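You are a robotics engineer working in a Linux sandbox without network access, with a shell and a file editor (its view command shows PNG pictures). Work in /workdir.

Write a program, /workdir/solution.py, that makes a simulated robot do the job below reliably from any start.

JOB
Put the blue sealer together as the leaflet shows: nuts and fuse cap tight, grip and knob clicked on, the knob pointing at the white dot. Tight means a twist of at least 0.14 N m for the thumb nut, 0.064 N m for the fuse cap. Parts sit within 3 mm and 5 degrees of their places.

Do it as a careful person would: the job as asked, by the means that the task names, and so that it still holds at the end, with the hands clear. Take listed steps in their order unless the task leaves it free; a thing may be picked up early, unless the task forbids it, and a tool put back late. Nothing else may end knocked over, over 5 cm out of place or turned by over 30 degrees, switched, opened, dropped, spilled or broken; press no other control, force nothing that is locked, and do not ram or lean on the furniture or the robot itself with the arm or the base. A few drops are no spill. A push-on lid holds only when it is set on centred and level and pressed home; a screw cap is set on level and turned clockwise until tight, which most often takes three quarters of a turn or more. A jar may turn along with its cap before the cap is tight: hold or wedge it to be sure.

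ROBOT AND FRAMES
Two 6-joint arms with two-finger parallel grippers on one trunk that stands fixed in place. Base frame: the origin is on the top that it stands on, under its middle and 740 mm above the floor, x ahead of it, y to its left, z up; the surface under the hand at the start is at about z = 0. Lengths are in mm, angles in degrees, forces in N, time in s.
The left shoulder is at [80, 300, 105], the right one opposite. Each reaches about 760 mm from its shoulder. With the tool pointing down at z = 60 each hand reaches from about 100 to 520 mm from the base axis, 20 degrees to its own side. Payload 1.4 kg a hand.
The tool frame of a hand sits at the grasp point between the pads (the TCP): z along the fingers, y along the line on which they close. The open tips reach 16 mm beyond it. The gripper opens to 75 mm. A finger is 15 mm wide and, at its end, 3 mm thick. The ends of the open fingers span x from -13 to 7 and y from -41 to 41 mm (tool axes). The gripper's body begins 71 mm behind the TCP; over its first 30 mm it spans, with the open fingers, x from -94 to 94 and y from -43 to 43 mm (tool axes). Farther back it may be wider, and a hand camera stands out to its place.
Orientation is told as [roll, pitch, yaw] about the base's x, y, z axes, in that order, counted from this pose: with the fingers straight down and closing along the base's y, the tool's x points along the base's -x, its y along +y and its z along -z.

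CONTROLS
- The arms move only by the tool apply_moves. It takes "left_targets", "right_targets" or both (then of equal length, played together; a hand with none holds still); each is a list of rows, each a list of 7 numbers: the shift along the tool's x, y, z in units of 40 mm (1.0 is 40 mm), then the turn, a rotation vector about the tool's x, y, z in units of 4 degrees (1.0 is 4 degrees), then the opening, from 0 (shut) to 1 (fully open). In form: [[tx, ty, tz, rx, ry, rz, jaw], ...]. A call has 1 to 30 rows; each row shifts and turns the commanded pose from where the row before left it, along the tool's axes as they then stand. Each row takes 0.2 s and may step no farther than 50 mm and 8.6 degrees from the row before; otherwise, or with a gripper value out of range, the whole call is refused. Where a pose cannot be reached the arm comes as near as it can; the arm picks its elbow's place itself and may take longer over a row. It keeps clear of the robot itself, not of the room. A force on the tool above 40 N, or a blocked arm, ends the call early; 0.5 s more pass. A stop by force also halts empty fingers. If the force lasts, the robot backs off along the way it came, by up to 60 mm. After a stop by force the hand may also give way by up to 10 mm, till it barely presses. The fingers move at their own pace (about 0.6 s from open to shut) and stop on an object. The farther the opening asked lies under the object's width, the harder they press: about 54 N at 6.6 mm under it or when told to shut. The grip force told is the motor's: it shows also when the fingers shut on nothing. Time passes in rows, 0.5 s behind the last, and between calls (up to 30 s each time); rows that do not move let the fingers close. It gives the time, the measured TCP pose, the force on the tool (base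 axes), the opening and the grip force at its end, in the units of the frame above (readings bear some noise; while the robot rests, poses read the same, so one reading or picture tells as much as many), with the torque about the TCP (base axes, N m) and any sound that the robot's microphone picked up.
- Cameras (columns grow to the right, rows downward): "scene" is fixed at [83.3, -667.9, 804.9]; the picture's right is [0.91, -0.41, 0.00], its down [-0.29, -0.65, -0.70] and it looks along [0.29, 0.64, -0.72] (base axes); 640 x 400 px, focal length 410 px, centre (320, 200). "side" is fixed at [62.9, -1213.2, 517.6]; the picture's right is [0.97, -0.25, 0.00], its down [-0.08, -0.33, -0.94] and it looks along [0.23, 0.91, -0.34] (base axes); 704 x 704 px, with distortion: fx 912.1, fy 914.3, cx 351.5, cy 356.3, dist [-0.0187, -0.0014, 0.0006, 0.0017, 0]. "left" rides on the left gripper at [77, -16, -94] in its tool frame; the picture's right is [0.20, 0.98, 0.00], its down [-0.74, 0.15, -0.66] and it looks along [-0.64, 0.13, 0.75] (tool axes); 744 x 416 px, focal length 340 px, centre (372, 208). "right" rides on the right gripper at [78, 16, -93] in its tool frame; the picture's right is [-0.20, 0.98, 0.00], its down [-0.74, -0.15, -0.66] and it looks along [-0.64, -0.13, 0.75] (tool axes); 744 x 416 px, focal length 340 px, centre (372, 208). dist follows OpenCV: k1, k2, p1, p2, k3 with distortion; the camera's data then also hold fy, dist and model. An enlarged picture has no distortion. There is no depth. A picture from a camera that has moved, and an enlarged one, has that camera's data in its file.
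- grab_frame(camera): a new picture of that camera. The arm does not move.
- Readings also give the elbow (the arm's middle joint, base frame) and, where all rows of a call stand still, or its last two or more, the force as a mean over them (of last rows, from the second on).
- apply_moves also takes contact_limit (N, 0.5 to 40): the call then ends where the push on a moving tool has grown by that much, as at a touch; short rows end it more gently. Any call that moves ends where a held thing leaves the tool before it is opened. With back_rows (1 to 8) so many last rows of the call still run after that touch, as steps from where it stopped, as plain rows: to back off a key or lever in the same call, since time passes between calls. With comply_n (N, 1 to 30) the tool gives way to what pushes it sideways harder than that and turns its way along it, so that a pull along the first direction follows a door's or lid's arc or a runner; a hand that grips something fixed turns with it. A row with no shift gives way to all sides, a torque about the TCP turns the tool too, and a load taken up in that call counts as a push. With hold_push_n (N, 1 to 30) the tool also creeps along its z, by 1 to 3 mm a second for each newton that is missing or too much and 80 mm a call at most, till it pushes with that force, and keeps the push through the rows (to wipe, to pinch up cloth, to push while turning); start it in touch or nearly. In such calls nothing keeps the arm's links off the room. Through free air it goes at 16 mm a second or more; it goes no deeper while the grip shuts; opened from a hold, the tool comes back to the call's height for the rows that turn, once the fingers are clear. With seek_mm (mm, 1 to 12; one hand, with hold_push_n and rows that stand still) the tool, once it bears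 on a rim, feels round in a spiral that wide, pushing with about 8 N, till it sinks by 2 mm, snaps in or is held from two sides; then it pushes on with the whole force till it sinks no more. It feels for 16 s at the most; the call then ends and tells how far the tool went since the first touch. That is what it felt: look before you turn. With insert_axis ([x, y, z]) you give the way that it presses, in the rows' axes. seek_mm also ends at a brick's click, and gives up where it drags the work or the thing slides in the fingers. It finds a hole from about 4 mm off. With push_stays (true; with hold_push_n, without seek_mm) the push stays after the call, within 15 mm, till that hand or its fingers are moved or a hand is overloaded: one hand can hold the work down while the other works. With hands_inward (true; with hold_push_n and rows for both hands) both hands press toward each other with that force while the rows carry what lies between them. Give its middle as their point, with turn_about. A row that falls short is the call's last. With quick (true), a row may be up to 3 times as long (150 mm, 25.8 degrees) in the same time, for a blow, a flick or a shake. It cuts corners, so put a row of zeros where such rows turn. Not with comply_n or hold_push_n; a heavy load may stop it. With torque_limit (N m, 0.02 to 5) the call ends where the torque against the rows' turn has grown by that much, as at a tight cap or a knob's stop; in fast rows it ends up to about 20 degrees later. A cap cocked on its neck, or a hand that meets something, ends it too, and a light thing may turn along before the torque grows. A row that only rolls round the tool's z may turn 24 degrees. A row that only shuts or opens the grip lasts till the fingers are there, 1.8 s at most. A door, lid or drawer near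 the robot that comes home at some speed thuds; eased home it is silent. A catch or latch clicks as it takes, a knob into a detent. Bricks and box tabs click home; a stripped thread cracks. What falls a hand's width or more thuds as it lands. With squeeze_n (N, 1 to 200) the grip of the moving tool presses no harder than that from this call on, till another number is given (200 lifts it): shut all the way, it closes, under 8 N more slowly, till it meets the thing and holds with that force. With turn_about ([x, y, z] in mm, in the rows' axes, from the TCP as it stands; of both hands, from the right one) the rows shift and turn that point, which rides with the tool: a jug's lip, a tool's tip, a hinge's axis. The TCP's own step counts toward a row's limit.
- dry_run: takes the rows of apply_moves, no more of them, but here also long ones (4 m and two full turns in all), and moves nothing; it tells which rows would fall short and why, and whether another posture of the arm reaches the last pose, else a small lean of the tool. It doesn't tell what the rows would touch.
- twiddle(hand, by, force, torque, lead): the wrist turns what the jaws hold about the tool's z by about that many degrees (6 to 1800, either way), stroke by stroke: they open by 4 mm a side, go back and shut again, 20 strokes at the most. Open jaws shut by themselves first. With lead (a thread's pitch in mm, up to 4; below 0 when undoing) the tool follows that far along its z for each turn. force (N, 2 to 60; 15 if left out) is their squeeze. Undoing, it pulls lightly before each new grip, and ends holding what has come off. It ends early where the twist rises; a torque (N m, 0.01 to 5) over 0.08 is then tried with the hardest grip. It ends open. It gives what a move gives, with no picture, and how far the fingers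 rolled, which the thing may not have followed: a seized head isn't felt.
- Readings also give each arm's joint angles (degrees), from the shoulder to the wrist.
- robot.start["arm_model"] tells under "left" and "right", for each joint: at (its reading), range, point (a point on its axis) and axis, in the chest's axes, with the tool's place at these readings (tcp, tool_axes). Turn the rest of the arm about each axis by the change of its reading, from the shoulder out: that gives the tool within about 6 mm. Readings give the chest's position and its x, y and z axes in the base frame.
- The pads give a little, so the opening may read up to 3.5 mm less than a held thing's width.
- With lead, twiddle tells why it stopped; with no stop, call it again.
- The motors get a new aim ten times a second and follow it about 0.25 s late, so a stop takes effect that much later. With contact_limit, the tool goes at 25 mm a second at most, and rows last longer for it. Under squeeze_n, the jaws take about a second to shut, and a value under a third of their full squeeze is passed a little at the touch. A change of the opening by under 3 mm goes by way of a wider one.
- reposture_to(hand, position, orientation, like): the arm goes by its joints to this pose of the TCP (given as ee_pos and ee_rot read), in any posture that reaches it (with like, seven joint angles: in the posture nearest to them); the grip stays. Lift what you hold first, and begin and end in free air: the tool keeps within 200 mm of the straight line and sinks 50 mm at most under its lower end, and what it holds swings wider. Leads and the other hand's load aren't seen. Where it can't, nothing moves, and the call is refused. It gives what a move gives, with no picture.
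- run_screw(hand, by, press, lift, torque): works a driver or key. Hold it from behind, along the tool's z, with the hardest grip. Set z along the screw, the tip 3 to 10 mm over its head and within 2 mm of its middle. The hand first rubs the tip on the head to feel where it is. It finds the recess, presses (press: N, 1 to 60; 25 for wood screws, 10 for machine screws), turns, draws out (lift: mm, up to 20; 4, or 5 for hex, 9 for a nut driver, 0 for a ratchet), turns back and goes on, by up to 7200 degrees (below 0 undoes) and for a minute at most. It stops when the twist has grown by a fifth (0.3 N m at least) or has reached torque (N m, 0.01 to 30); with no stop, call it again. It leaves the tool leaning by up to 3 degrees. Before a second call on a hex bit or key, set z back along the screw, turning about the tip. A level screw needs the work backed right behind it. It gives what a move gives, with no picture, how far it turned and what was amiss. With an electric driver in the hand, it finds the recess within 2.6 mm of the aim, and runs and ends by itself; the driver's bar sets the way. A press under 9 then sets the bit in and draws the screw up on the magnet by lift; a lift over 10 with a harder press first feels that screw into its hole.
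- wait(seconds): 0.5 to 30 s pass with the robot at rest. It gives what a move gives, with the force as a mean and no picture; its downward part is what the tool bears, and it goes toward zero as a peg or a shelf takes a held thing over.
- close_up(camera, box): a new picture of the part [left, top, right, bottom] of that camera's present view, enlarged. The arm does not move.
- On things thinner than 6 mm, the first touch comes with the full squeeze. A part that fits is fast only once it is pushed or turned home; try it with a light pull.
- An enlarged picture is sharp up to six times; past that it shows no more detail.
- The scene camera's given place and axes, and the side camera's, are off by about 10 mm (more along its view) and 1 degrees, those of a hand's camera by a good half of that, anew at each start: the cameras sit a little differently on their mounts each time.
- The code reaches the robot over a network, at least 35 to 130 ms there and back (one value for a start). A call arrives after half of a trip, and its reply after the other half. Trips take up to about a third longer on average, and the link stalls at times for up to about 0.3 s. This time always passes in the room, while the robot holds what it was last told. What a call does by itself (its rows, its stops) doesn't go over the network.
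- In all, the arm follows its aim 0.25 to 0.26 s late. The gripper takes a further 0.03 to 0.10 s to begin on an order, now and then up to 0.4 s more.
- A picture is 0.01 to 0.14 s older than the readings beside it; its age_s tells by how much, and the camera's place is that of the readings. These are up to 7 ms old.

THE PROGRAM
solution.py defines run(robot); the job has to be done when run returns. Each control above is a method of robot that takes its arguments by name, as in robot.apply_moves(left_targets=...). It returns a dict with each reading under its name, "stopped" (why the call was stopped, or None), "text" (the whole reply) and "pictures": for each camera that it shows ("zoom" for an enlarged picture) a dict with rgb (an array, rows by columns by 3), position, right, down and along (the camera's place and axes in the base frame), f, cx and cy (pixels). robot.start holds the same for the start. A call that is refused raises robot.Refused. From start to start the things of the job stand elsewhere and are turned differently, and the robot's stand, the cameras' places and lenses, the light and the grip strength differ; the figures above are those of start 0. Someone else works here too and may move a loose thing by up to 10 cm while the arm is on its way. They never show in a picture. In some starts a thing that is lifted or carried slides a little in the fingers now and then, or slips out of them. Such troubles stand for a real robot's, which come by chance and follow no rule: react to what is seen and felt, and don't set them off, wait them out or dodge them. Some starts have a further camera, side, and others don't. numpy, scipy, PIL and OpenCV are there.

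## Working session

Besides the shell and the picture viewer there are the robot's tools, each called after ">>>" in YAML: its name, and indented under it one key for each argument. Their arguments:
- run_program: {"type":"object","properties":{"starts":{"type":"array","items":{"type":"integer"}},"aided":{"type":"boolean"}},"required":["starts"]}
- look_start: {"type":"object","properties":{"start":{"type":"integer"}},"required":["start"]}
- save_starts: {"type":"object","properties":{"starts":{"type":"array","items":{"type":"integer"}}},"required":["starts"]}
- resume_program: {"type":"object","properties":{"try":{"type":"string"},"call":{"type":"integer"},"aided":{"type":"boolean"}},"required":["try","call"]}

Start 0 reads:
time: 0.0
left_ee_pos: [399.0, 295.1, 115.6]
left_ee_rot: [-0.4, -0.1, 0.0]
left_wrist_force: [0.2, -0.2, -0.2]
left_torque: [-0.03, 0.01, -0.03]
left_grip_width: 74.9
left_grasp_force: 0.0
left_joint angles: [0.5, 24.8, 0.0, 76.4, 78.7, 89.6, 0.6]
left_elbow: [191.9, 300.0, 343.2]
right_ee_pos: [397.5, -295.8, 124.4]
right_ee_rot: [0.4, 0.9, -0.2]
right_wrist_force: [0.2, 0.4, -0.7]
right_torque: [0.0, -0.01, -0.01]
right_grip_width: 75.3
right_grasp_force: 0.1
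right_joint angles: [0.4, 25.5, 0.0, 73.6, 81.8, 89.6, 0.7]
right_elbow: [192.9, -298.4, 344.6]
chest position: [-0.1, -0.0, 105.0]
chest axes: [[1.0, 0.0, 0.0], [0.0, 1.0, 0.0], [0.0, 0.0, 1.0]]
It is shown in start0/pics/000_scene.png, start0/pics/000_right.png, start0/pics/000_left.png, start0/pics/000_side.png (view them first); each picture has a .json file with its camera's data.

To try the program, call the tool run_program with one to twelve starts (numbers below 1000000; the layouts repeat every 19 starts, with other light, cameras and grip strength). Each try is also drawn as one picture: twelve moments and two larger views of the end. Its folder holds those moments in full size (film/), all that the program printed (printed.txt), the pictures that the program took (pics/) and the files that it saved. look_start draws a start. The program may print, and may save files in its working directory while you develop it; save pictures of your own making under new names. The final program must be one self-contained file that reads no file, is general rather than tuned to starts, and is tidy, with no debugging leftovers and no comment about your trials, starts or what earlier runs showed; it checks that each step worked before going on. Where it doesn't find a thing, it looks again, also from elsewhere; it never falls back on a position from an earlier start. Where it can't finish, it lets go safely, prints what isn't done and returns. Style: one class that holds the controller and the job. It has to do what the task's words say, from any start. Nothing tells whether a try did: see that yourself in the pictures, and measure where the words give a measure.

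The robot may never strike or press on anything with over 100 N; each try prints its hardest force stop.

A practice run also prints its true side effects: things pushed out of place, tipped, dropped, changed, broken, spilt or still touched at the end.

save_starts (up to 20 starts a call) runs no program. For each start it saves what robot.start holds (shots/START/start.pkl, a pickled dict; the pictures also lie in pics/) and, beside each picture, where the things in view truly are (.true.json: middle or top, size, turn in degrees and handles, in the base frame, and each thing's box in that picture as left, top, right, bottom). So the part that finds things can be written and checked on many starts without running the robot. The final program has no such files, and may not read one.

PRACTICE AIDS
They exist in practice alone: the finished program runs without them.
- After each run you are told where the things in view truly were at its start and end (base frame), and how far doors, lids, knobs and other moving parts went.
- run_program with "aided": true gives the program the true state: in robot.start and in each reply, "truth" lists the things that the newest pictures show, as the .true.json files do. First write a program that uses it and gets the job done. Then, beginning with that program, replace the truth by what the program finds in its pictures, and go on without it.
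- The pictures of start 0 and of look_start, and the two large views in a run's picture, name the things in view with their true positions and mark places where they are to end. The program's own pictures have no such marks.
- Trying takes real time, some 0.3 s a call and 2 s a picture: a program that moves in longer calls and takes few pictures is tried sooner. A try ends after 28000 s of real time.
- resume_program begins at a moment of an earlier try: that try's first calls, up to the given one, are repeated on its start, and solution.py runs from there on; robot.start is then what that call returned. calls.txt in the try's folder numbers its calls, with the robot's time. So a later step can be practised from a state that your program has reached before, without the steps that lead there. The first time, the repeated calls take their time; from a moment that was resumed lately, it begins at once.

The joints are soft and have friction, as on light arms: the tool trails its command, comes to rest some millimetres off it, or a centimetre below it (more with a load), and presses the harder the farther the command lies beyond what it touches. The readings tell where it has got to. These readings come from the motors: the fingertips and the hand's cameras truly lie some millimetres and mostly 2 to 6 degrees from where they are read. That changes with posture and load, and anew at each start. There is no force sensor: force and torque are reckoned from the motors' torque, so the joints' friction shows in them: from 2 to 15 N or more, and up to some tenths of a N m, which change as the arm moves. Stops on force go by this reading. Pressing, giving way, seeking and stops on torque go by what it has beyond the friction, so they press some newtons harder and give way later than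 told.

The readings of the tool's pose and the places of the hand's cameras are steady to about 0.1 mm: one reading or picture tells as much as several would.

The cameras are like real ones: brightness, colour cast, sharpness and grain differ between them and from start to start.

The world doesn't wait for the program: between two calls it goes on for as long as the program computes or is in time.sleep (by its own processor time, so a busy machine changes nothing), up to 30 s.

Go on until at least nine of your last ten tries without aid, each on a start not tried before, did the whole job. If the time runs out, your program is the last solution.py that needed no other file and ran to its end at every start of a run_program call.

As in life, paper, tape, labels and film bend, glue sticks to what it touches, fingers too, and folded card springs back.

```bash
cd /workdir; ls -laR . | head -50; for f in start0/pics/*.json; do echo $f; cat $f; echo; done; nproc; free -g; python3 -V
```

```text
.:
total 16
drwxr-xr-x  4 agent agent 4096 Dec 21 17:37 .
drwxr-xr-x 22 root  root  4096 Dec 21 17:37 ..
drwxr-xr-x  2 agent agent 4096 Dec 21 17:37 pics
drwxr-xr-x  3 agent agent 4096 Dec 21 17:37 start0

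./pics:
total 8
drwxr-xr-x 2 agent agent 4096 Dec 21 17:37 .
drwxr-xr-x 4 agent agent 4096 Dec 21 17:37 ..

./start0:
total 12
drwxr-xr-x 3 agent agent 4096 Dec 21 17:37 .
drwxr-xr-x 4 agent agent 4096 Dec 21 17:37 ..
drwxr-xr-x 2 agent agent 4096 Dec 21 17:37 pics

./start0/pics:
total 1644
drwxr-xr-x 2 agent agent   4096 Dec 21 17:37 .
drwxr-xr-x 3 agent agent   4096 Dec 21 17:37 ..
-rw-r--r-- 1 agent agent    195 Jan  1  1970 000_left.json
-rw-r--r-- 1 agent agent 336191 Jan  1  1970 000_left.png
-rw-r--r-- 1 agent agent    197 Jan  1  1970 000_right.json
-rw-r--r-- 1 agent agent 343640 Jan  1  1970 000_right.png
-rw-r--r-- 1 agent agent    195 Jan  1  1970 000_scene.json
-rw-r--r-- 1 agent agent 351132 Jan  1  1970 000_scene.png
-rw-r--r-- 1 agent agent    274 Jan  1  1970 000_side.json
-rw-r--r-- 1 agent agent 620407 Jan  1  1970 000_side.png
start0/pics/000_left.json
{"position": [320.7, 280.4, 209.9], "right": [-0.2034, 0.979, -0.0085], "down": [0.7373, 0.1589, 0.6566], "along": [0.6442, 0.1273, -0.7542], "f": 340.2, "cx": 372.0, "cy": 208.0, "age_s": 0.102}
start0/pics/000_right.json
{"position": [320.7, -279.8, 219.1], "right": [0.2065, 0.9784, 0.0027], "down": [0.7473, -0.1596, 0.6451], "along": [0.6316, -0.1311, -0.7641], "f": 340.2, "cx": 372.0, "cy": 208.0, "age_s": 0.113}
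start0/pics/000_scene.json
{"position": [83.3, -667.9, 804.9], "right": [0.9119, -0.4105, 0.0], "down": [-0.2942, -0.6536, -0.6973], "along": [0.2862, 0.6358, -0.7168], "f": 409.5, "cx": 320.0, "cy": 200.0, "age_s": 0.107}
start0/pics/000_side.json
{"position": [62.9, -1213.2, 517.6], "right": [0.9694, -0.2454, 0.0], "down": [-0.0828, -0.3271, -0.9414], "along": [0.231, 0.9126, -0.3374], "f": 912.1, "cx": 351.5, "cy": 356.3, "fy": 914.3, "dist": [-0.0187, -0.0014, 0.0006, 0.0017, 0], "model": "radial", "age_s": 0.102}
2
               total        used        free      shared  buff/cache   available
Mem:               3           0           3           0           0           3
Swap:              0           0           0
Python 3.13.15
```

View /workdir/start0/pics/000_scene.png

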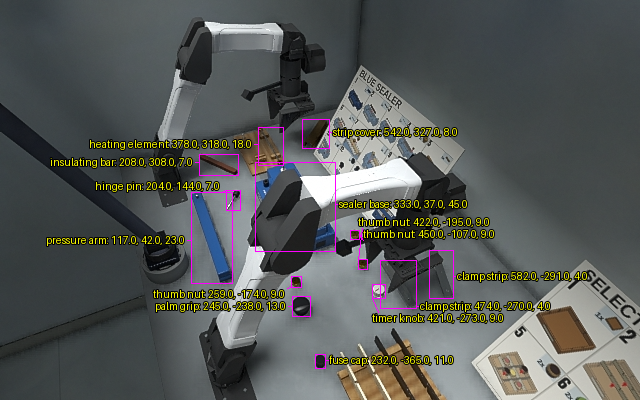

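View /workdir/start0/pics/000_right.png

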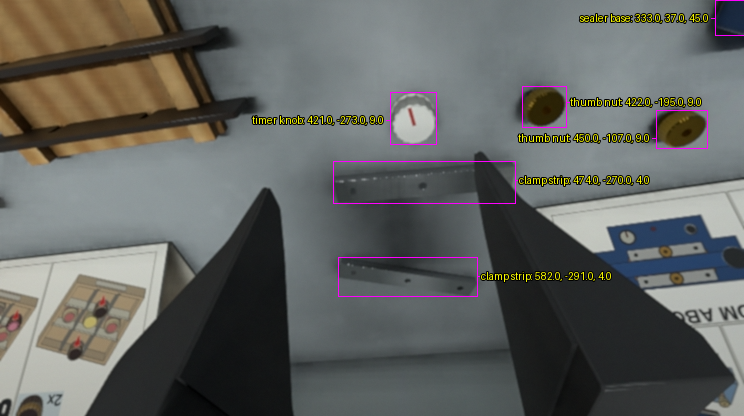

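View /workdir/start0/pics/000_left.png

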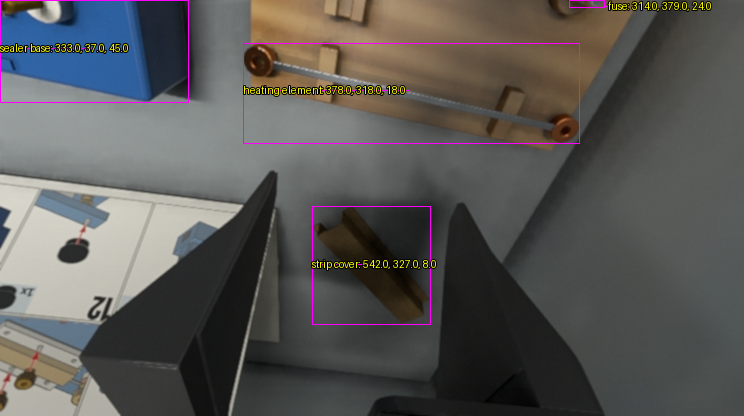

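View /workdir/start0/pics/000_side.png

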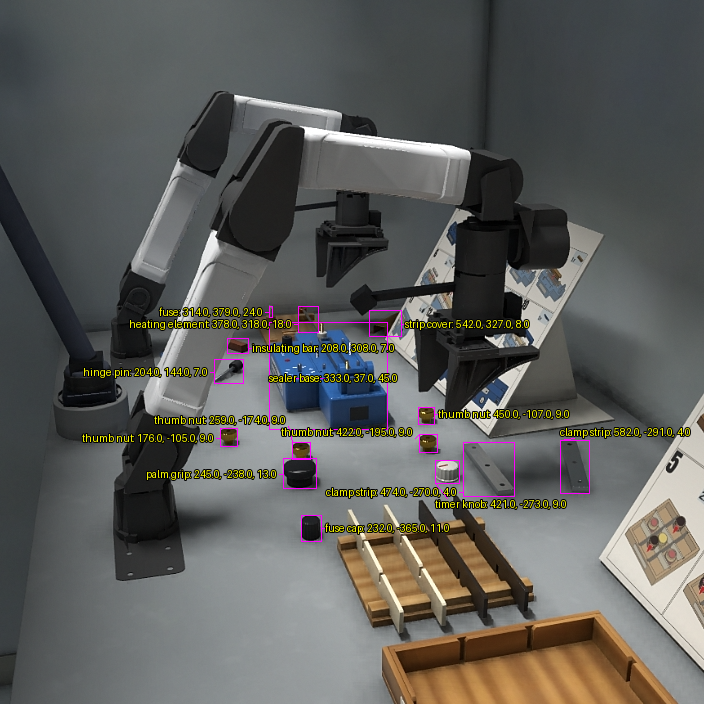

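>>> save_starts:
  starts: [0,1,2,3,4,5,6,7,8,9,10,11,12,13,14,15,16,17,18]

```text
shots/0: start.pkl, pics/000_scene.true.json, pics/000_right.true.json, pics/000_left.true.json, pics/000_side.true.json
shots/1: start.pkl, pics/000_scene.true.json, pics/000_right.true.json, pics/000_left.true.json, pics/000_side.true.json
shots/2: start.pkl, pics/000_scene.true.json, pics/000_right.true.json, pics/000_left.true.json, pics/000_side.true.json
shots/3: start.pkl, pics/000_scene.true.json, pics/000_right.true.json, pics/000_left.true.json, pics/000_side.true.json
shots/4: start.pkl, pics/000_scene.true.json, pics/000_right.true.json, pics/000_left.true.json, pics/000_side.true.json
shots/5: start.pkl, pics/000_scene.true.json, pics/000_right.true.json, pics/000_left.true.json, pics/000_side.true.json
shots/6: start.pkl, pics/000_scene.true.json, pics/000_right.true.json, pics/000_left.true.json, pics/000_side.true.json
shots/7: start.pkl, pics/000_scene.true.json, pics/000_right.true.json, pics/000_left.true.json, pics/000_side.true.json
shots/8: start.pkl, pics/000_scene.true.json, pics/000_right.true.json, pics/000_left.true.json, pics/000_side.true.json
shots/9: start.pkl, pics/000_scene.true.json, pics/000_right.true.json, pics/000_left.true.json, pics/000_side.true.json
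shots/10: start.pkl, pics/000_scene.true.json, pics/000_right.true.json, pics/000_left.true.json, pics/000_side.true.json
shots/11: start.pkl, pics/000_scene.true.json, pics/000_right.true.json, pics/000_left.true.json, pics/000_side.true.json
shots/12: start.pkl, pics/000_scene.true.json, pics/000_right.true.json, pics/000_left.true.json, pics/000_side.true.json
shots/13: start.pkl, pics/000_scene.true.json, pics/000_right.true.json, pics/000_left.true.json, pics/000_side.true.json
shots/14: start.pkl, pics/000_scene.true.json, pics/000_right.true.json, pics/000_left.true.json, pics/000_side.true.json
shots/15: start.pkl, pics/000_scene.true.json, pics/000_right.true.json, pics/000_left.true.json, pics/000_side.true.json
shots/16: start.pkl, pics/000_scene.true.json, pics/000_right.true.json, pics/000_left.true.json, pics/000_side.true.json
shots/17: start.pkl, pics/000_scene.true.json, pics/000_right.true.json, pics/000_left.true.json, pics/000_side.true.json
shots/18: start.pkl, pics/000_scene.true.json, pics/000_right.true.json, pics/000_left.true.json, pics/000_side.true.json
```

```bash
cd /workdir; ls shots/0/pics; cat shots/0/pics/000_scene.true.json | head -c 5000; echo; python3 -c "
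import pickle
s=pickle.load(open('shots/0/start.pkl','rb'))
for k,v in s.items():
    if k=='pictures':
        for c,p in v.items(): print(c,{a:(b.shape if a=='rgb' else b) for a,b in p.items()})
    else: print(k,v)
"; pip list 2>/dev/null; which gcc g++ cc clang
```

```text
000_left.json
000_left.png
000_left.true.json
000_right.json
000_right.png
000_right.true.json
000_scene.json
000_scene.png
000_scene.true.json
000_side.json
000_side.png
000_side.true.json
{"time_s": 0.0, "things": [{"name": "sealer base", "centre": [333.0, 37.0, 45.0], "size": [290.0, 128.0, 90.0], "yaw": -91.0, "tilt": 0, "foot_top_z": [0.0, 90.0], "box": [255, 162, 335, 251]}, {"name": "insulating bar", "centre": [208.0, 308.0, 7.0], "size": [140.0, 14.0, 14.0], "yaw": -57.0, "tilt": 0, "foot_top_z": [0.0, 14.0], "box": [199, 154, 238, 175]}, {"name": "heating element", "centre": [378.0, 318.0, 18.0], "size": [200.0, 16.0, 8.0], "yaw": -91.0, "tilt": 0, "foot_top_z": [14.0, 22.0], "box": [258, 127, 283, 165]}, {"name": "strip cover", "centre": [542.0, 327.0, 8.0], "size": [136.0, 41.0, 17.0], "yaw": -136.0, "tilt": 0, "foot_top_z": [0.0, 17.0], "box": [302, 119, 329, 148]}, {"name": "clamp strip", "centre": [582.0, -291.0, 4.0], "size": [130.0, 20.0, 8.0], "yaw": -111.0, "tilt": 0, "foot_top_z": [0.0, 8.0], "box": [429, 250, 453, 298]}, {"name": "clamp strip", "centre": [474.0, -270.0, 4.0], "size": [130.0, 20.0, 8.0], "yaw": 87.0, "tilt": 0, "foot_top_z": [0.0, 8.0], "box": [380, 260, 416, 308]}, {"name": "fuse", "centre": [314.0, 379.0, 24.0], "size": [6.0, 6.0, 32.0], "yaw": 89.0, "tilt": 0, "foot_top_z": [8.0, 40.0]}, {"name": "pressure arm", "centre": [117.0, 42.0, 23.0], "size": [286.0, 28.0, 46.0], "yaw": -91.0, "tilt": 0, "foot_top_z": [0.0, 46.0], "box": [191, 192, 232, 283]}, {"name":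 "hinge pin", "centre": [204.0, 144.0, 7.0], "size": [18.0, 64.0, 18.0], "yaw": 135.0, "tilt": 7, "foot_top_z": [-6.0, 20.0], "box": [226, 190, 240, 210]}, {"name": "thumb nut", "centre": [259.0, -174.0, 9.0], "size": [22.0, 21.0, 18.0], "yaw": -91.0, "tilt": 0, "foot_top_z": [0.0, 18.0], "box": [291, 276, 301, 287]}, {"name": "thumb nut", "centre": [176.0, -105.0, 9.0], "size": [22.0, 21.0, 18.0], "yaw": 105.0, "tilt": 0, "foot_top_z": [0.0, 18.0]}, {"name": "thumb nut", "centre": [450.0, -107.0, 9.0], "size": [22.0, 21.0, 18.0], "yaw": 159.0, "tilt": 0, "foot_top_z": [0.0, 18.0], "box": [350, 230, 359, 239]}, {"name": "thumb nut", "centre": [422.0, -195.0, 9.0], "size": [22.0, 21.0, 18.0], "yaw": -112.0, "tilt": 0, "foot_top_z": [0.0, 18.0], "box": [358, 259, 367, 269]}, {"name": "fuse cap", "centre": [232.0, -365.0, 11.0], "size": [20.0, 20.0, 22.0], "yaw": -101.0, "tilt": 0, "foot_top_z": [0.0, 22.0], "box": [315, 354, 325, 368]}, {"name": "timer knob", "centre": [421.0, -273.0, 9.0], "size": [27.0, 27.0, 17.0], "yaw": -80.0, "tilt": 0, "foot_top_z": [0.0, 17.0], "box": [372, 284, 385, 298]}, {"name": "palm grip", "centre": [245.0, -238.0, 13.0], "size": [40.0, 40.0, 26.0], "yaw": 89.0, "tilt": 0, "foot_top_z": [0.0, 26.0], "box": [292, 296, 310, 316]}]}
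stopped None
text time: 0.0
left_ee_pos: [399.0, 295.1, 115.6]
left_ee_rot: [-0.4, -0.1, 0.0]
left_wrist_force: [0.2, -0.2, -0.2]
left_torque: [-0.03, 0.01, -0.03]
left_grip_width: 74.9
left_grasp_force: 0.0
left_joint angles: [0.5, 24.8, 0.0, 76.4, 78.7, 89.6, 0.6]
left_elbow: [191.9, 300.0, 343.2]
right_ee_pos: [397.5, -295.8, 124.4]
right_ee_rot: [0.4, 0.9, -0.2]
right_wrist_force: [0.2, 0.4, -0.7]
right_torque: [0.0, -0.01, -0.01]
right_grip_width: 75.3
right_grasp_force: 0.1
right_joint angles: [0.4, 25.5, 0.0, 73.6, 81.8, 89.6, 0.7]
right_elbow: [192.9, -298.4, 344.6]
chest position: [-0.1, -0.0, 105.0]
chest axes: [[1.0, 0.0, 0.0], [0.0, 1.0, 0.0], [0.0, 0.0, 1.0]]
time 0.0
left_ee_pos [399.0, 295.1, 115.6]
left_ee_rot [-0.4, -0.1, 0.0]
left_wrist_force [0.2, -0.2, -0.2]
left_torque [-0.03, 0.01, -0.03]
left_grip_width 74.9
left_grasp_force 0.0
left_joint angles [0.5, 24.8, 0.0, 76.4, 78.7, 89.6, 0.6]
left_elbow [191.9, 300.0, 343.2]
right_ee_pos [397.5, -295.8, 124.4]
right_ee_rot [0.4, 0.9, -0.2]
right_wrist_force [0.2, 0.4, -0.7]
right_torque [0.0, -0.01, -0.01]
right_grip_width 75.3
right_grasp_force 0.1
right_joint angles [0.4, 25.5, 0.0, 73.6, 81.8, 89.6, 0.7]
right_elbow [192.9, -298.4, 344.6]
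chest position [-0.1, -0.0, 105.0]
chest axes [[1.0, 0.0, 0.0], [0.0, 1.0, 0.0], [0.0, 0.0, 1.0]]
scene {'position': array([  83.3, -667.9,  804.9]), 'right': array([ 0.9119, -0.4105,  0.    ]), 'down': array([-0.2942, -0.6536, -0.6973]), 'along': array([ 0.2862,  0.6358, -0.7168]), 'f': 409.5, 'cx': 320.0, 'cy': 200.0, 'age_s': 0.107, 'rgb': (400, 640, 3)}
right {'position': array([ 320.7, -279.8,  219.1]), 'right': array([0.2065, 0.9784, 0.0027]), 'down': array([ 0.7473, -0.1596,  0.6451]), 'along': array([ 0.6316, -0.1311, -0.7641]), 'f': 340.2, 'cx': 372.0, 'cy': 208.0, 'age_s': 0.113, 'rgb': (416, 744, 3)}
left {'position': array([320.7, 280.4, 209.9]), 'right': array([-0.2034,  0.979 , -0.0085]), 'down': array([0.7373, 0.1589, 0.6566]), 'along': array([ 0.6442,  0.1273, -0.7542]), 'f': 340.2, 'cx': 372.0, 'cy': 208.0, 'age_s': 0.102, 'rgb': (416, 744, 3)}
side {'position': array([   62.9, -1213.2,   517.6]), 'right': array([ 0.9694, -0.2454,  0.    ]), 'down': array([-0.0828, -0.3271, -0.9414]), 'along': array([ 0.231 ,  0.9126, -0.3374]), 'f': 912.1, 'cx': 351.5, 'cy': 356.3, 'fy': 914.3, 'dist': array([-0.0187, -0.0014,  0.0006,  0.0017,  0.    ]), 'model': 'radial', 'age_s': 0.102, 'rgb': (704, 704, 3)}
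arm_model {'left': {'at': [0.52, 24.8, 0.0, 76.4, 78.73, 89.55, 0.56], 'range': [[-148.0, 173.0], [-88.0, 118.0], [0.0, 0.0], [2.0, 175.0], [-88.0, 88.0], [2.0, 178.0], [-118.0, 118.0]], 'point': [[60.0, 300.0, -40.9], [80.0, 299.8, 0.0], [80.0, 299.8, 0.0], [190.7, 298.8, 239.7], [442.7, 296.5, 250.9], [482.3, 296.2, 177.0], [442.8, 296.3, 141.6]], 'axis': [[0.0, 0.0, -1.0], [0.0091, 1.0, 0.0], [0.0, 0.0, 0.0], [0.0091, 1.0, 0.0], [0.0091, 1.0, 0.0], [1.0, -0.0091, 0.001], [-0.001, 0.0078, 1.0]], 'slides': [False, False, False, False, False, False, False], 'tcp': [399.0, 295.2, 10.6], 'tool_axes': [[-1.0, -0.0007, -0.001], [-0.0007, 1.0, -0.0078], [0.001, -0.0078, -1.0]]}, 'right': {'at': [0.45, 25.48, 0.0, 73.62, 81.75, 89.63, 0.66], 'range': [[-148.0, 173.0], [-88.0, 118.0], [0.0, 0.0], [2.0, 175.0], [-88.0, 88.0], [2.0, 178.0], [-118.0, 118.0]], 'point': [[60.0, -300.0, -40.9], [80.0, -299.8, 0.0], [80.0, -299.8, 0.0], [193.6, -298.9, 238.4], [445.0, -297.0, 258.8], [483.4, -296.7, 184.3], [443.3, -296.8, 149.6]], 'axis': [[0.0, 0.0, 1.0], [-0.0078, 1.0, 0.0], [0.0, 0.0, 0.0], [-0.0078, 1.0, 0.0], [-0.0078, 1.0, 0.0], [-0.9999, -0.0078, 0.0149], [-0.015, 0.0064, -0.9999]], 'slides': [False, False, False, False, False, False, False], 'tcp': [397.4, -295.8, 19.2], 'tool_axes': [[-0.9999, 0.0037, 0.015], [0.0038, 1.0, 0.0063], [-0.015, 0.0064, -0.9999]]}}which: no gcc in (/usr/local/sbin:/usr/local/bin:/usr/sbin:/usr/bin:/sbin:/bin)
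which: no g++ in (/usr/local/sbin:/usr/local/bin:/usr/sbin:/usr/bin:/sbin:/bin)
which: no cc in (/usr/local/sbin:/usr/local/bin:/usr/sbin:/usr/bin:/sbin:/bin)
which: no clang in (/usr/local/sbin:/usr/local/bin:/usr/sbin:/usr/bin:/sbin:/bin)
```

```bash
cd /workdir; python3 -c "
import numpy, scipy, cv2, PIL; print(numpy.__version__, scipy.__version__, cv2.__version__, PIL.__version__)
import pickle, json, glob
import numpy as np
from PIL import Image
ims=[]
for i in range(19):
    s=pickle.load(open(f'shots/{i}/start.pkl','rb'))
    p=s['pictures']
    print(i,list(p), p['scene']['position'], p['scene']['f'], p['left']['f'], s['left_ee_pos'], s['right_ee_pos'])
    ims.append(p['scene']['rgb'])
Image.fromarray(np.vstack([np.hstack(ims[r*3+1:r*3+4]) for r in range(3)])).save('pics/sheet.png')
"
```

```text
2.3.5 1.16.1 4.12.0 12.3.0
0 ['scene', 'right', 'left', 'side'] [  83.3 -667.9  804.9] 409.5 340.2 [399.0, 295.1, 115.6] [397.5, -295.8, 124.4]
1 ['scene', 'right', 'left', 'side'] [   8.5  147.  1092.8] 489.5 340.2 [395.1, 295.4, 121.5] [398.5, -295.5, 124.6]
2 ['scene', 'right', 'left', 'side'] [-104.  -818.6 1077.6] 549.5 340.2 [397.2, 295.4, 122.0] [397.0, -295.8, 124.0]
3 ['scene', 'right', 'left', 'side'] [-147.1 -490.3  792.5] 549.5 340.2 [396.3, 295.3, 114.1] [398.2, -296.1, 123.5]
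4 ['scene', 'right', 'left', 'side'] [-211.3 -761.7 1140.8] 549.5 340.2 [394.7, 295.6, 124.2] [397.3, -295.9, 124.2]
5 ['scene', 'right', 'left', 'side'] [ 223.  -383.   959.5] 449.6 340.2 [396.6, 295.7, 129.5] [397.4, -295.4, 124.5]
6 ['scene', 'right', 'left', 'side'] [-284.3 -730.1 1007.8] 549.5 340.2 [398.2, 295.8, 128.1] [397.7, -296.1, 124.5]
7 ['scene', 'right', 'left', 'side'] [-132.  -600.5  664.8] 525.6 340.2 [395.8, 295.5, 121.0] [398.0, -295.8, 124.2]
8 ['scene', 'right', 'left', 'side'] [ 432.8 -408.2  941.2] 411.8 340.2 [395.7, 295.2, 121.9] [396.8, -295.9, 124.4]
9 ['scene', 'right', 'left', 'side'] [-267.9 -385.1  679. ] 549.5 340.2 [392.5, 295.8, 122.0] [397.1, -295.9, 124.3]
10 ['scene', 'right', 'left', 'side'] [ 447.8 -403.9  910.7] 474.5 340.2 [396.5, 296.0, 129.1] [397.4, -295.1, 124.2]
11 ['scene', 'right', 'left', 'side'] [ 550.5 -511.2  812.8] 477.5 340.2 [397.8, 295.0, 122.4] [397.4, -295.6, 125.8]
12 ['scene', 'right', 'left', 'side'] [-118.1 -524.9  690.9] 549.5 340.2 [396.7, 295.8, 122.6] [397.6, -295.8, 124.0]
13 ['scene', 'right', 'left', 'side'] [ 125.3  311.6 1078.3] 528.4 340.2 [398.3, 295.3, 119.4] [398.5, -295.4, 127.4]
14 ['scene', 'right', 'left', 'side'] [  241.8 -1016.1  1474.2] 549.5 340.2 [397.0, 295.4, 122.1] [392.0, -295.6, 126.3]
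15 ['scene', 'right', 'left', 'side'] [ -74.9 -392.   827. ] 457.8 340.2 [396.1, 295.9, 121.6] [396.5, -294.8, 124.4]
16 ['scene', 'right', 'left', 'side'] [-231.3 -361.   806.1] 549.5 340.2 [392.2, 295.5, 123.1] [397.7, -295.7, 124.5]
17 ['scene', 'right', 'left', 'side'] [  15.7 -352.3  892.3] 512.3 340.2 [396.4, 295.7, 121.4] [396.0, -295.8, 124.9]
18 ['scene', 'right', 'left', 'side'] [-118.3 -597.7  631.1] 494.9 340.2 [396.4, 296.1, 121.2] [397.5, -295.5, 124.4]
```

View /workdir/pics/sheet.png

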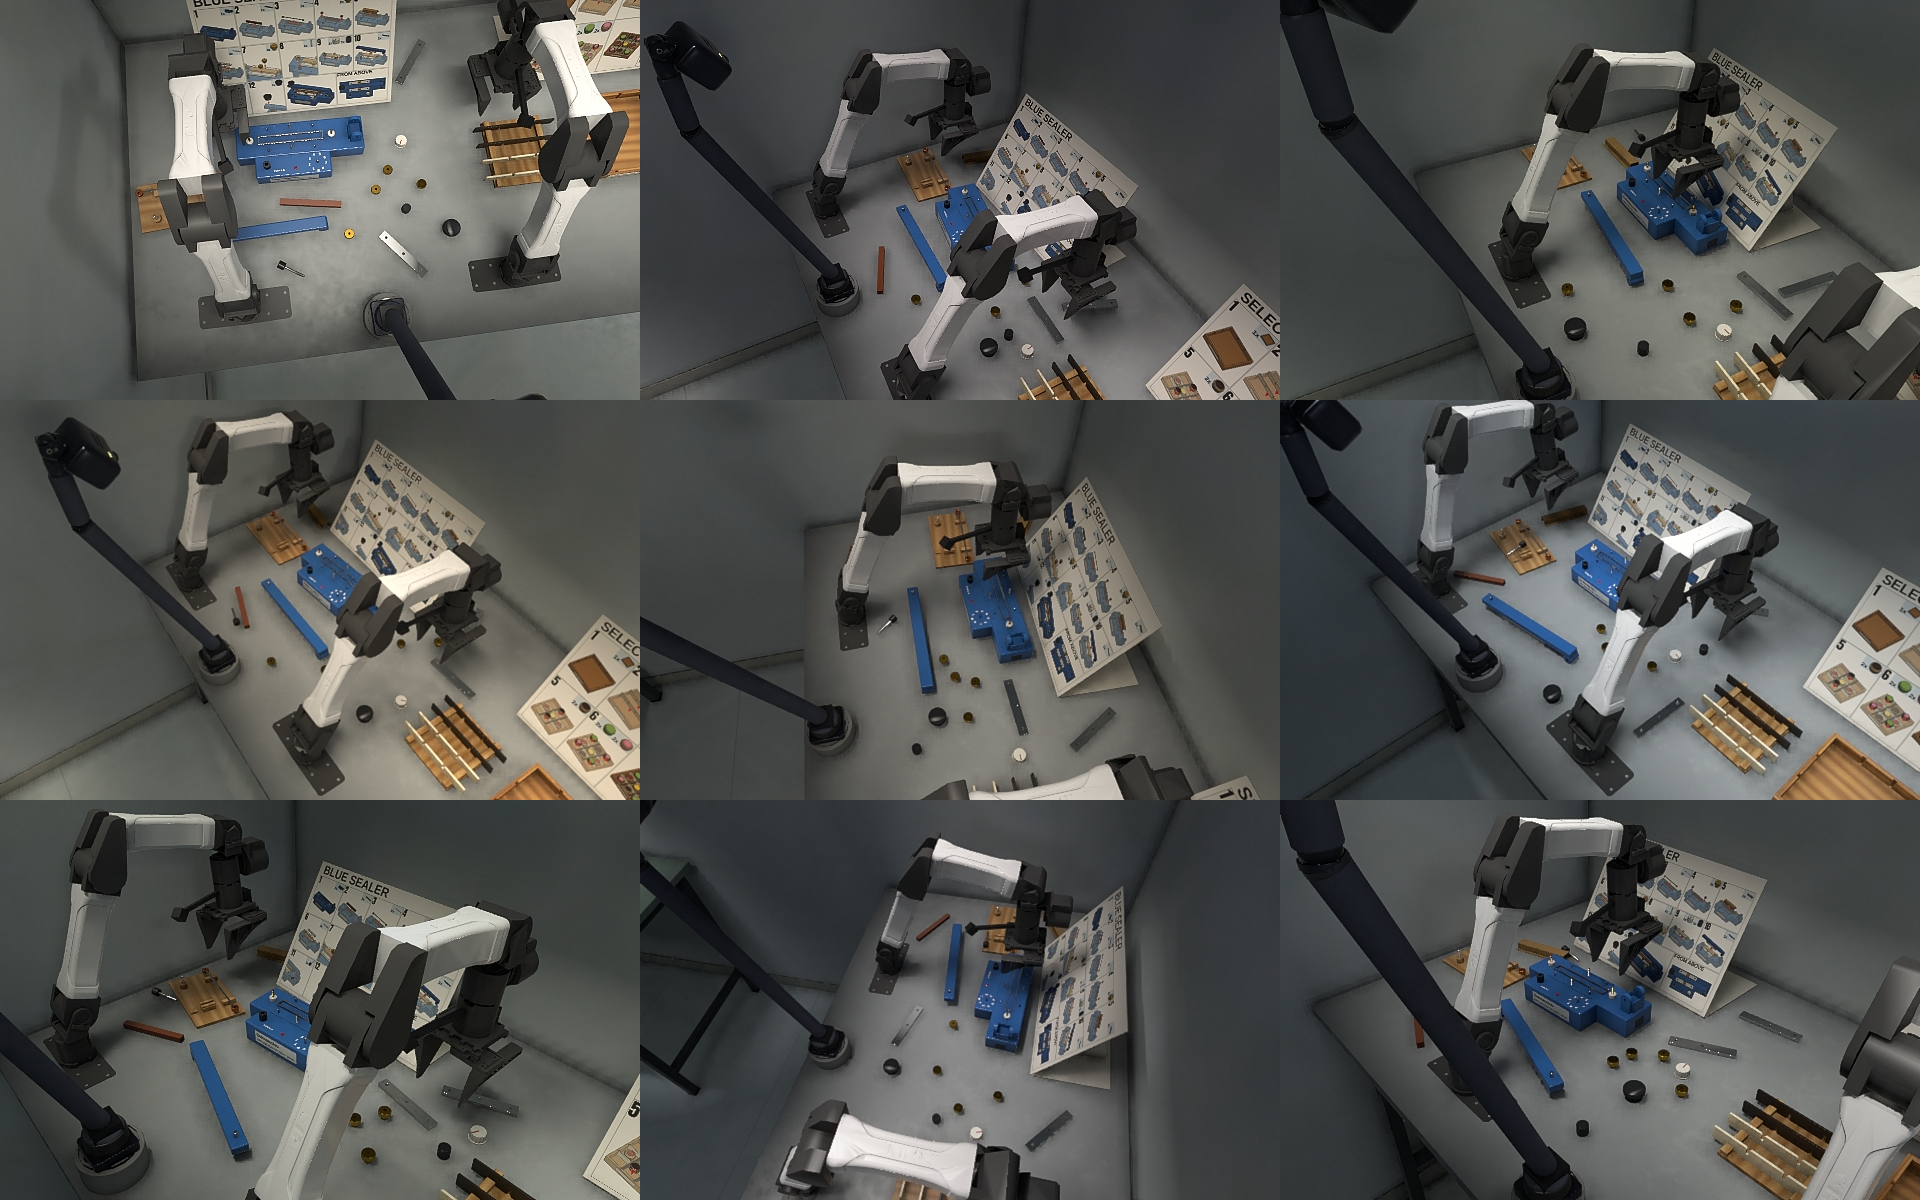

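```bash
cd /workdir; cat > truth_tab.py <<'E'
import json,glob,collections
def things(i):
    out={}
    for f in glob.glob(f'shots/{i}/pics/*.true.json'):
        for t in json.load(open(f))['things']:
            out[(t['name'],tuple(t['centre']))]=t
    return list(out.values())
if __name__=='__main__':
    d=collections.defaultdict(list)
    for i in range(19):
        for t in things(i): d[t['name']].append((i,t))
    for n,l in d.items():
        print(n,len(l),l[0][1]['size'],set(k for _,t in l for k in t))
        print('  ',' '.join(f"{i}:{t['centre'][0]:.0f},{t['centre'][1]:.0f}"+(f",{t['yaw']:.0f}" if n not in('thumb nut','fuse cap','palm grip','fuse') else '') for i,t in l))
E
python3 truth_tab.py
```

```text
sealer base 19 [290.0, 128.0, 90.0] {'tilt', 'yaw', 'foot_top_z', 'centre', 'box', 'name', 'size'}
   0:333,37,-91 1:393,136,-92 2:370,42,-97 3:412,316,-88 4:381,38,-83 5:409,231,-90 6:408,-2,-88 7:408,25,-84 8:404,235,-93 9:357,343,-87 10:386,220,-88 11:406,331,-92 12:399,227,-92 13:361,134,-90 14:341,78,-95 15:408,214,-88 16:414,314,-90 17:382,138,-81 18:399,38,-85
insulating bar 19 [140.0, 14.0, 14.0] {'tilt', 'yaw', 'foot_top_z', 'centre', 'box', 'name', 'size'}
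   0:208,308,-57 1:271,129,80 2:119,36,68 3:118,454,-104 4:136,138,-108 5:60,463,-107 6:163,260,-56 7:204,266,-64 8:150,476,59 9:72,513,66 10:170,451,-100 11:101,547,-89 12:55,449,-111 13:481,240,94 14:207,328,-152 15:128,473,-93 16:156,517,-51 17:152,390,8 18:245,349,-92
heating element 19 [200.0, 16.0, 8.0] {'tilt', 'yaw', 'foot_top_z', 'centre', 'box', 'name', 'size'}
   0:378,318,-91 1:348,419,-86 2:396,312,-94 3:308,614,-89 4:391,318,-91 5:392,503,-93 6:356,288,-100 7:387,298,-102 8:405,511,-89 9:334,613,-87 10:372,503,-91 11:331,618,-82 12:362,506,-78 13:385,399,-91 14:384,367,-87 15:406,501,-98 16:363,607,-75 17:360,411,-93 18:380,320,-90
strip cover 19 [136.0, 41.0, 17.0] {'tilt', 'yaw', 'foot_top_z', 'centre', 'box', 'name', 'size'}
   0:542,327,-136 1:548,400,13 2:559,311,-13 3:446,581,91 4:509,348,-95 5:574,512,54 6:498,325,-16 7:599,333,-70 8:524,559,116 9:445,580,-73 10:617,476,165 11:526,635,-118 12:443,500,-91 13:542,403,165 14:467,403,-88 15:529,553,51 16:461,566,-91 17:490,433,54 18:495,345,-88
clamp strip 38 [130.0, 20.0, 8.0] {'tilt', 'yaw', 'foot_top_z', 'centre', 'box', 'name', 'size'}
   0:582,-291,-111 0:474,-270,87 1:130,-61,-142 1:596,-160,144 2:407,-263,-91 2:522,-276,-21 3:555,6,175 3:458,24,-85 4:451,-338,-86 4:598,-246,22 5:403,-23,-89 5:553,-106,29 6:218,-341,178 6:592,-256,-54 7:430,-216,-98 7:528,-298,113 8:168,113,74 8:560,-91,-131 9:440,79,-62 9:593,27,-83 10:390,-28,-91 10:462,-57,-81 11:440,11,97 11:585,25,-125 12:416,-139,-177 12:437,-24,77 13:404,-100,-87 13:526,-221,145 14:437,-195,-120 14:554,-227,104 15:422,-31,-94 15:582,-61,68 16:393,75,79 16:477,84,-84 17:400,-133,-88 17:513,-167,-171 18:390,-225,-94 18:488,-248,-177
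fuse 16 [6.0, 6.0, 32.0] {'tilt', 'yaw', 'foot_top_z', 'centre', 'box', 'name', 'size'}
   0:314,379 1:279,474 2:336,377 3:241,673 4:327,379 6:302,358 7:336,370 8:339,570 9:265,670 10:308,564 11:258,669 12:286,551 13:321,460 14:315,423 15:349,569 17:298,474
pressure arm 19 [286.0, 28.0, 46.0] {'tilt', 'yaw', 'foot_top_z', 'centre', 'name', 'size'}
   0:117,42,-91 1:217,239,-89 2:236,53,-91 3:265,296,-95 4:227,24,-90 5:220,190,-91 6:154,29,-79 7:192,13,72 8:244,340,97 9:189,299,73 10:192,219,-93 11:199,282,-105 12:152,269,91 13:137,48,85 14:186,100,-76 15:234,262,-82 16:154,250,-93 17:169,192,78 18:178,79,-121
hinge pin 19 [18.0, 64.0, 18.0] {'tilt', 'yaw', 'foot_top_z', 'centre', 'box', 'name', 'size'}
   0:204,144,135 1:126,190,146 2:534,222,-98 3:533,644,-10 4:105,123,-17 5:143,248,125 6:297,285,94 7:289,372,-157 8:325,450,2 9:484,519,176 10:455,436,106 11:77,523,169 12:190,505,42 13:232,362,35 14:468,156,180 15:304,614,-65 16:219,651,171 17:214,400,98 18:200,312,21
thumb nut 76 [22.0, 21.0, 18.0] {'tilt', 'yaw', 'foot_top_z', 'centre', 'box', 'name', 'size'}
   0:259,-174 0:176,-105 0:450,-107 0:422,-195 1:188,52 1:325,-57 1:282,-23 1:282,-128 2:160,-88 2:311,-198 2:420,-151 2:244,-132 3:124,197 3:388,20 3:302,121 3:294,33 4:110,-59 4:206,-153 4:409,-194 4:489,-242 5:284,72 5:293,-29 5:327,49 5:267,122 6:284,-82 6:255,-133 6:294,-184 6:296,-241 7:291,-168 7:294,-252 7:380,-210 7:331,-186 8:289,136 8:348,-85 8:278,-1 8:434,-37 9:278,159 9:312,24 9:319,152 9:360,108 10:289,148 10:287,77 10:311,33 10:333,-8 11:288,130 11:189,78 11:442,125 11:351,133 12:253,116 12:201,41 12:372,37 12:277,-8 13:255,41 13:224,-3 13:356,-46 13:290,-97 14:260,-104 14:303,-155 14:355,-117 14:355,-256 15:276,69 15:250,12 15:315,15 15:289,-48 16:249,226 16:211,133 16:272,146 16:318,152 17:265,56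 17:229,-85 17:230,-31 17:458,-109 18:288,-114 18:320,-234 18:204,-89 18:440,-159
fuse cap 19 [20.0, 20.0, 22.0] {'tilt', 'yaw', 'foot_top_z', 'centre', 'name', 'size'}
   0:232,-365 1:230,-84 2:309,-264 3:187,14 4:247,-172 5:173,-74 6:419,-284 7:387,-326 8:304,-119 9:130,77 10:248,-18 11:268,-43 12:240,-50 13:95,-155 14:208,-258 15:348,-116 16:322,60 17:323,-162 18:239,-283
timer knob 19 [27.0, 27.0, 17.0] {'tilt', 'yaw', 'foot_top_z', 'centre', 'name', 'size'}
   0:421,-273,-80 1:393,-100,-116 2:325,-317,101 3:333,-18,7 4:305,-321,37 5:381,-129,-2 6:358,-253,-10 7:457,-342,-115 8:400,-132,110 9:355,58,98 10:345,-72,168 11:329,53,-76 12:312,-57,-39 13:473,-101,-18 14:425,-293,179 15:370,-64,-112 16:317,5,42 17:450,-227,3 18:450,-314,10
palm grip 19 [40.0, 40.0, 26.0] {'tilt', 'yaw', 'foot_top_z', 'centre', 'name', 'size'}
   0:245,-238 1:172,-175 2:252,-275 3:98,102 4:214,-302 5:228,-15 6:83,-154 7:187,-190 8:165,-15 9:249,78 10:112,-2 11:53,159 12:128,20 13:212,-138 14:140,-175 15:210,-83 16:223,31 17:212,-182 18:145,-224
black divider 2 [189.0, 4.0, 24.0] {'tilt', 'yaw', 'foot_top_z', 'centre', 'name', 'size'}
   5:393,-267,-90 16:393,-167,-90
parts board 1 [200.0, 110.0, 24.0] {'tilt', 'yaw', 'foot_top_z', 'centre', 'box', 'name', 'size'}
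   18:345,320,-90
```

```bash
cd /workdir; cat > solution.py <<'E'
import numpy as np, pickle
from PIL import Image
def run(robot):
    r=robot.close_up(camera='scene',box=[180,0,400,120])
    print(r['text'])
    for k,p in r['pictures'].items(): print(k,{a:(b.shape if a=='rgb' else b) for a,b in p.items()})
    r=robot.close_up(camera='scene',box=[230,105,370,190])
    r=robot.apply_moves(left_targets=[[1,0,-1,0,0,0,1]]*3+[[0,0,0,0,0,0,1]]*2)
    print(r['text'])
    print(list(r), list(r['pictures']))
    r=robot.grab_frame(camera='left')
    print(r['text'])
    r=robot.dry_run(left_targets=[[1,0,-1,0,0,0,1]]*3)
    print(r)
    print([a for a in dir(robot) if not a.startswith('_')])
E
```

```text
(no output)
```

>>> run_program:
  starts: [1]
  aided: true

```text
start 1: the program crashed; ended at 0 s after 3 calls; force stops 0; side effects: none; picture: runs/002_start1/film.png
truly, at the start (base frame, mm): sealer base middle [393.0, 136.0, 45.0], turned -92.0 degrees; insulating bar middle [271.0, 129.0, 7.0], turned 80.0 degrees; heating element middle [348.0, 419.0, 18.0], turned -86.0 degrees; strip cover middle [548.0, 400.0, 8.0], turned 13.0 degrees; clamp strip middle [130.0, -61.0, 4.0], turned -142.0 degrees; clamp strip middle [596.0, -160.0, 4.0], turned 144.0 degrees; fuse middle [279.0, 474.0, 24.0], turned 94.0 degrees; pressure arm middle [217.0, 239.0, 23.0], turned -89.0 degrees; hinge pin middle [126.0, 190.0, 7.0], turned 146.0 degrees; thumb nut middle [188.0, 52.0, 9.0], turned -95.0 degrees; thumb nut middle [325.0, -57.0, 9.0], turned -74.0 degrees; thumb nut middle [282.0, -23.0, 9.0], turned -2.0 degrees; thumb nut middle [282.0, -128.0, 9.0], turned 146.0 degrees; fuse cap middle [230.0, -84.0, 11.0], turned -79.0 degrees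; timer knob middle [393.0, -100.0, 9.0], turned -116.0 degrees; palm grip middle [172.0, -175.0, 13.0], turned 179.0 degrees
truly, at the end (base frame, mm): sealer base middle [393.0, 136.0, 45.0], turned -92.0 degrees; insulating bar middle [271.0, 129.0, 7.0], turned 80.0 degrees; heating element middle [348.0, 419.0, 18.0], turned -86.0 degrees; strip cover middle [548.0, 400.0, 8.0], turned 13.0 degrees; clamp strip middle [130.0, -61.0, 4.0], turned -142.0 degrees; clamp strip middle [596.0, -160.0, 4.0], turned 144.0 degrees; fuse middle [279.0, 474.0, 24.0], turned 94.0 degrees; pressure arm middle [217.0, 239.0, 23.0], turned -89.0 degrees; hinge pin middle [126.0, 190.0, 7.0], turned 146.0 degrees; thumb nut middle [188.0, 52.0, 9.0], turned -95.0 degrees; thumb nut middle [325.0, -57.0, 9.0], turned -74.0 degrees; thumb nut middle [282.0, -23.0, 9.0], turned -2.0 degrees; thumb nut middle [282.0, -128.0, 9.0], turned 146.0 degrees; fuse cap middle [230.0, -84.0, 11.0], turned -79.0 degrees; timer knob middle [393.0, -100.0, 9.0], turned -116.0 degrees; palm grip middle [172.0, -175.0, 13.0], turned 179.0 degrees
2.91 times; it has an f, cx and cy of its own
zoom {'position': array([   8.5,  147. , 1092.8]), 'right': array([-0.1265, -0.992 ,  0.    ]), 'down': array([-0.9607,  0.1225, -0.2491]), 'along': array([ 0.2471, -0.0315, -0.9685]), 'f': 1424.1, 'cx': 407.3, 'cy': 581.8, 'age_s': 0.043, 'rgb': (400, 640, 3)}
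Traceback (most recent call last):
  File "solution.py", line 8, in run
    r=robot.apply_moves(left_targets=[[1,0,-1,0,0,0,1]]*3+[[0,0,0,0,0,0,1]]*2)
Refused: row 1 steps farther than a row can; nothing moved
```

```bash
cd /workdir; ls -R runs/002_start1 | head -40; cat runs/002_start1/calls.txt
```

```text
runs/002_start1:
calls.txt
film
film.png
pics
printed.txt
solution.py

runs/002_start1/film:
00_0s.png
01_0s.png
02_0s.png
03_0s.png
04_0s.png
05_0s.png
06_0s.png
07_0s.png
08_0s.png
09_0s.png
10_0s.png
11_0s.png

runs/002_start1/pics:
000_left.json
000_left.png
000_right.json
000_right.png
000_scene.json
000_scene.png
000_side.json
000_side.png
001_zoom.json
001_zoom.png
002_zoom.json
002_zoom.png
1 0.1 s close_up
2 0.2 s close_up
```

View /workdir/runs/002_start1/pics/001_zoom.png

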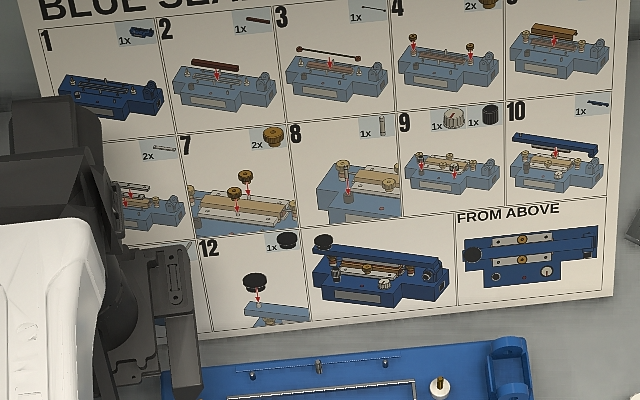

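View /workdir/runs/002_start1/pics/002_zoom.png

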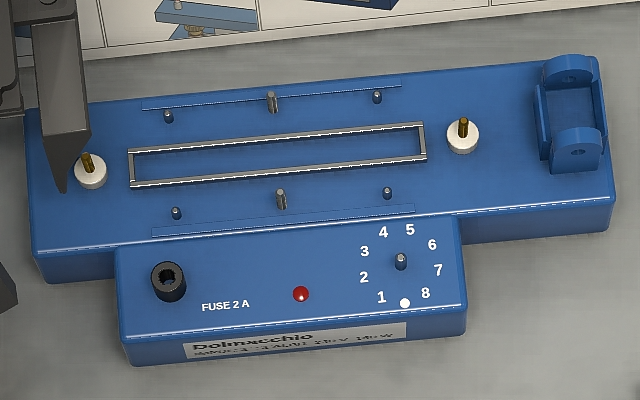

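```bash
cd /workdir; cat > solution.py <<'E'
import numpy as np, pickle, os
from PIL import Image
from scipy.spatial.transform import Rotation as Rot
R0=np.diag([-1.,1,-1])
def pose(r,h):
    return np.array(r[h+'_ee_pos']), Rot.from_euler('xyz',r[h+'_ee_rot'],degrees=True).as_matrix()@R0
def rows(p0,Ra,p1,Rb,jaw=1):
    rv=Rot.from_matrix(Ra.T@Rb).as_rotvec()
    n=max(1,int(np.ceil(max(np.linalg.norm(p1-p0)/40,np.degrees(np.linalg.norm(rv))/8))))
    out=[];R=Ra
    for i in range(n):
        out.append(list(R.T@(p1-p0)/n/40)+list(np.degrees(rv)/n/4)+[jaw])
        R=R@Rot.from_rotvec(rv/n).as_matrix()
    return out
def E(r,p,y): return Rot.from_euler('xyz',[r,p,y],degrees=True).as_matrix()@R0
def run(robot):
    print(os.getcwd(), os.listdir('.'), os.path.exists('/workdir/truth_tab.py'))
    r=robot.start
    p,R=pose(r,'left')
    p1=np.array([300,420,250.])
    r=robot.apply_moves(left_targets=rows(p,R,p1,E(0,0,0)))
    print(r['text']); print(list(r), list(r['pictures']))
    for i in range(3):
        r=robot.apply_moves(left_targets=[[0,0,0,0,0,0,1]]*2)
        print(r['time'],r['left_ee_pos'],r['left_ee_rot'],r['left_wrist_force'])
    for i in range(6):
        r=robot.apply_moves(left_targets=[[0,0.025,0,0,0,0,1]])
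        print(r['time'],r['left_ee_pos'],r['left_ee_rot'],r['left_wrist_force'])
    for i in range(6):
        r=robot.apply_moves(left_targets=[[0,-0.025,0,0,0,0,1]])
        print(r['time'],r['left_ee_pos'],r['left_ee_rot'],r['left_wrist_force'])
    for i in range(6):
        r=robot.apply_moves(left_targets=[[0,0,0.025,0,0,0,1]])
        print(r['time'],r['left_ee_pos'],r['left_ee_rot'],r['left_wrist_force'])
    for i in range(6):
        r=robot.apply_moves(left_targets=[[0,0,-0.025,0,0,0,1]])
        print(r['time'],r['left_ee_pos'],r['left_ee_rot'],r['left_wrist_force'])
    p,R=pose(r,'left')
    r=robot.apply_moves(left_targets=rows(p,R,np.array([330,150,260.]),E(0,-35,0)))
    print(r['text'])
    r=robot.grab_frame(camera='left')
    print(r['text'])
    r=robot.dry_run(left_targets=[[1,0,-.5,0,0,0,1]]*3)
    print(r)
    print([a for a in dir(robot) if not a.startswith('_')])
    for y in (0,100,200):
      for x in (130,290,450):
        robot.close_up(camera='left',box=[x,y+40,x+180,y+150])
E
```

```text
(no output)
```

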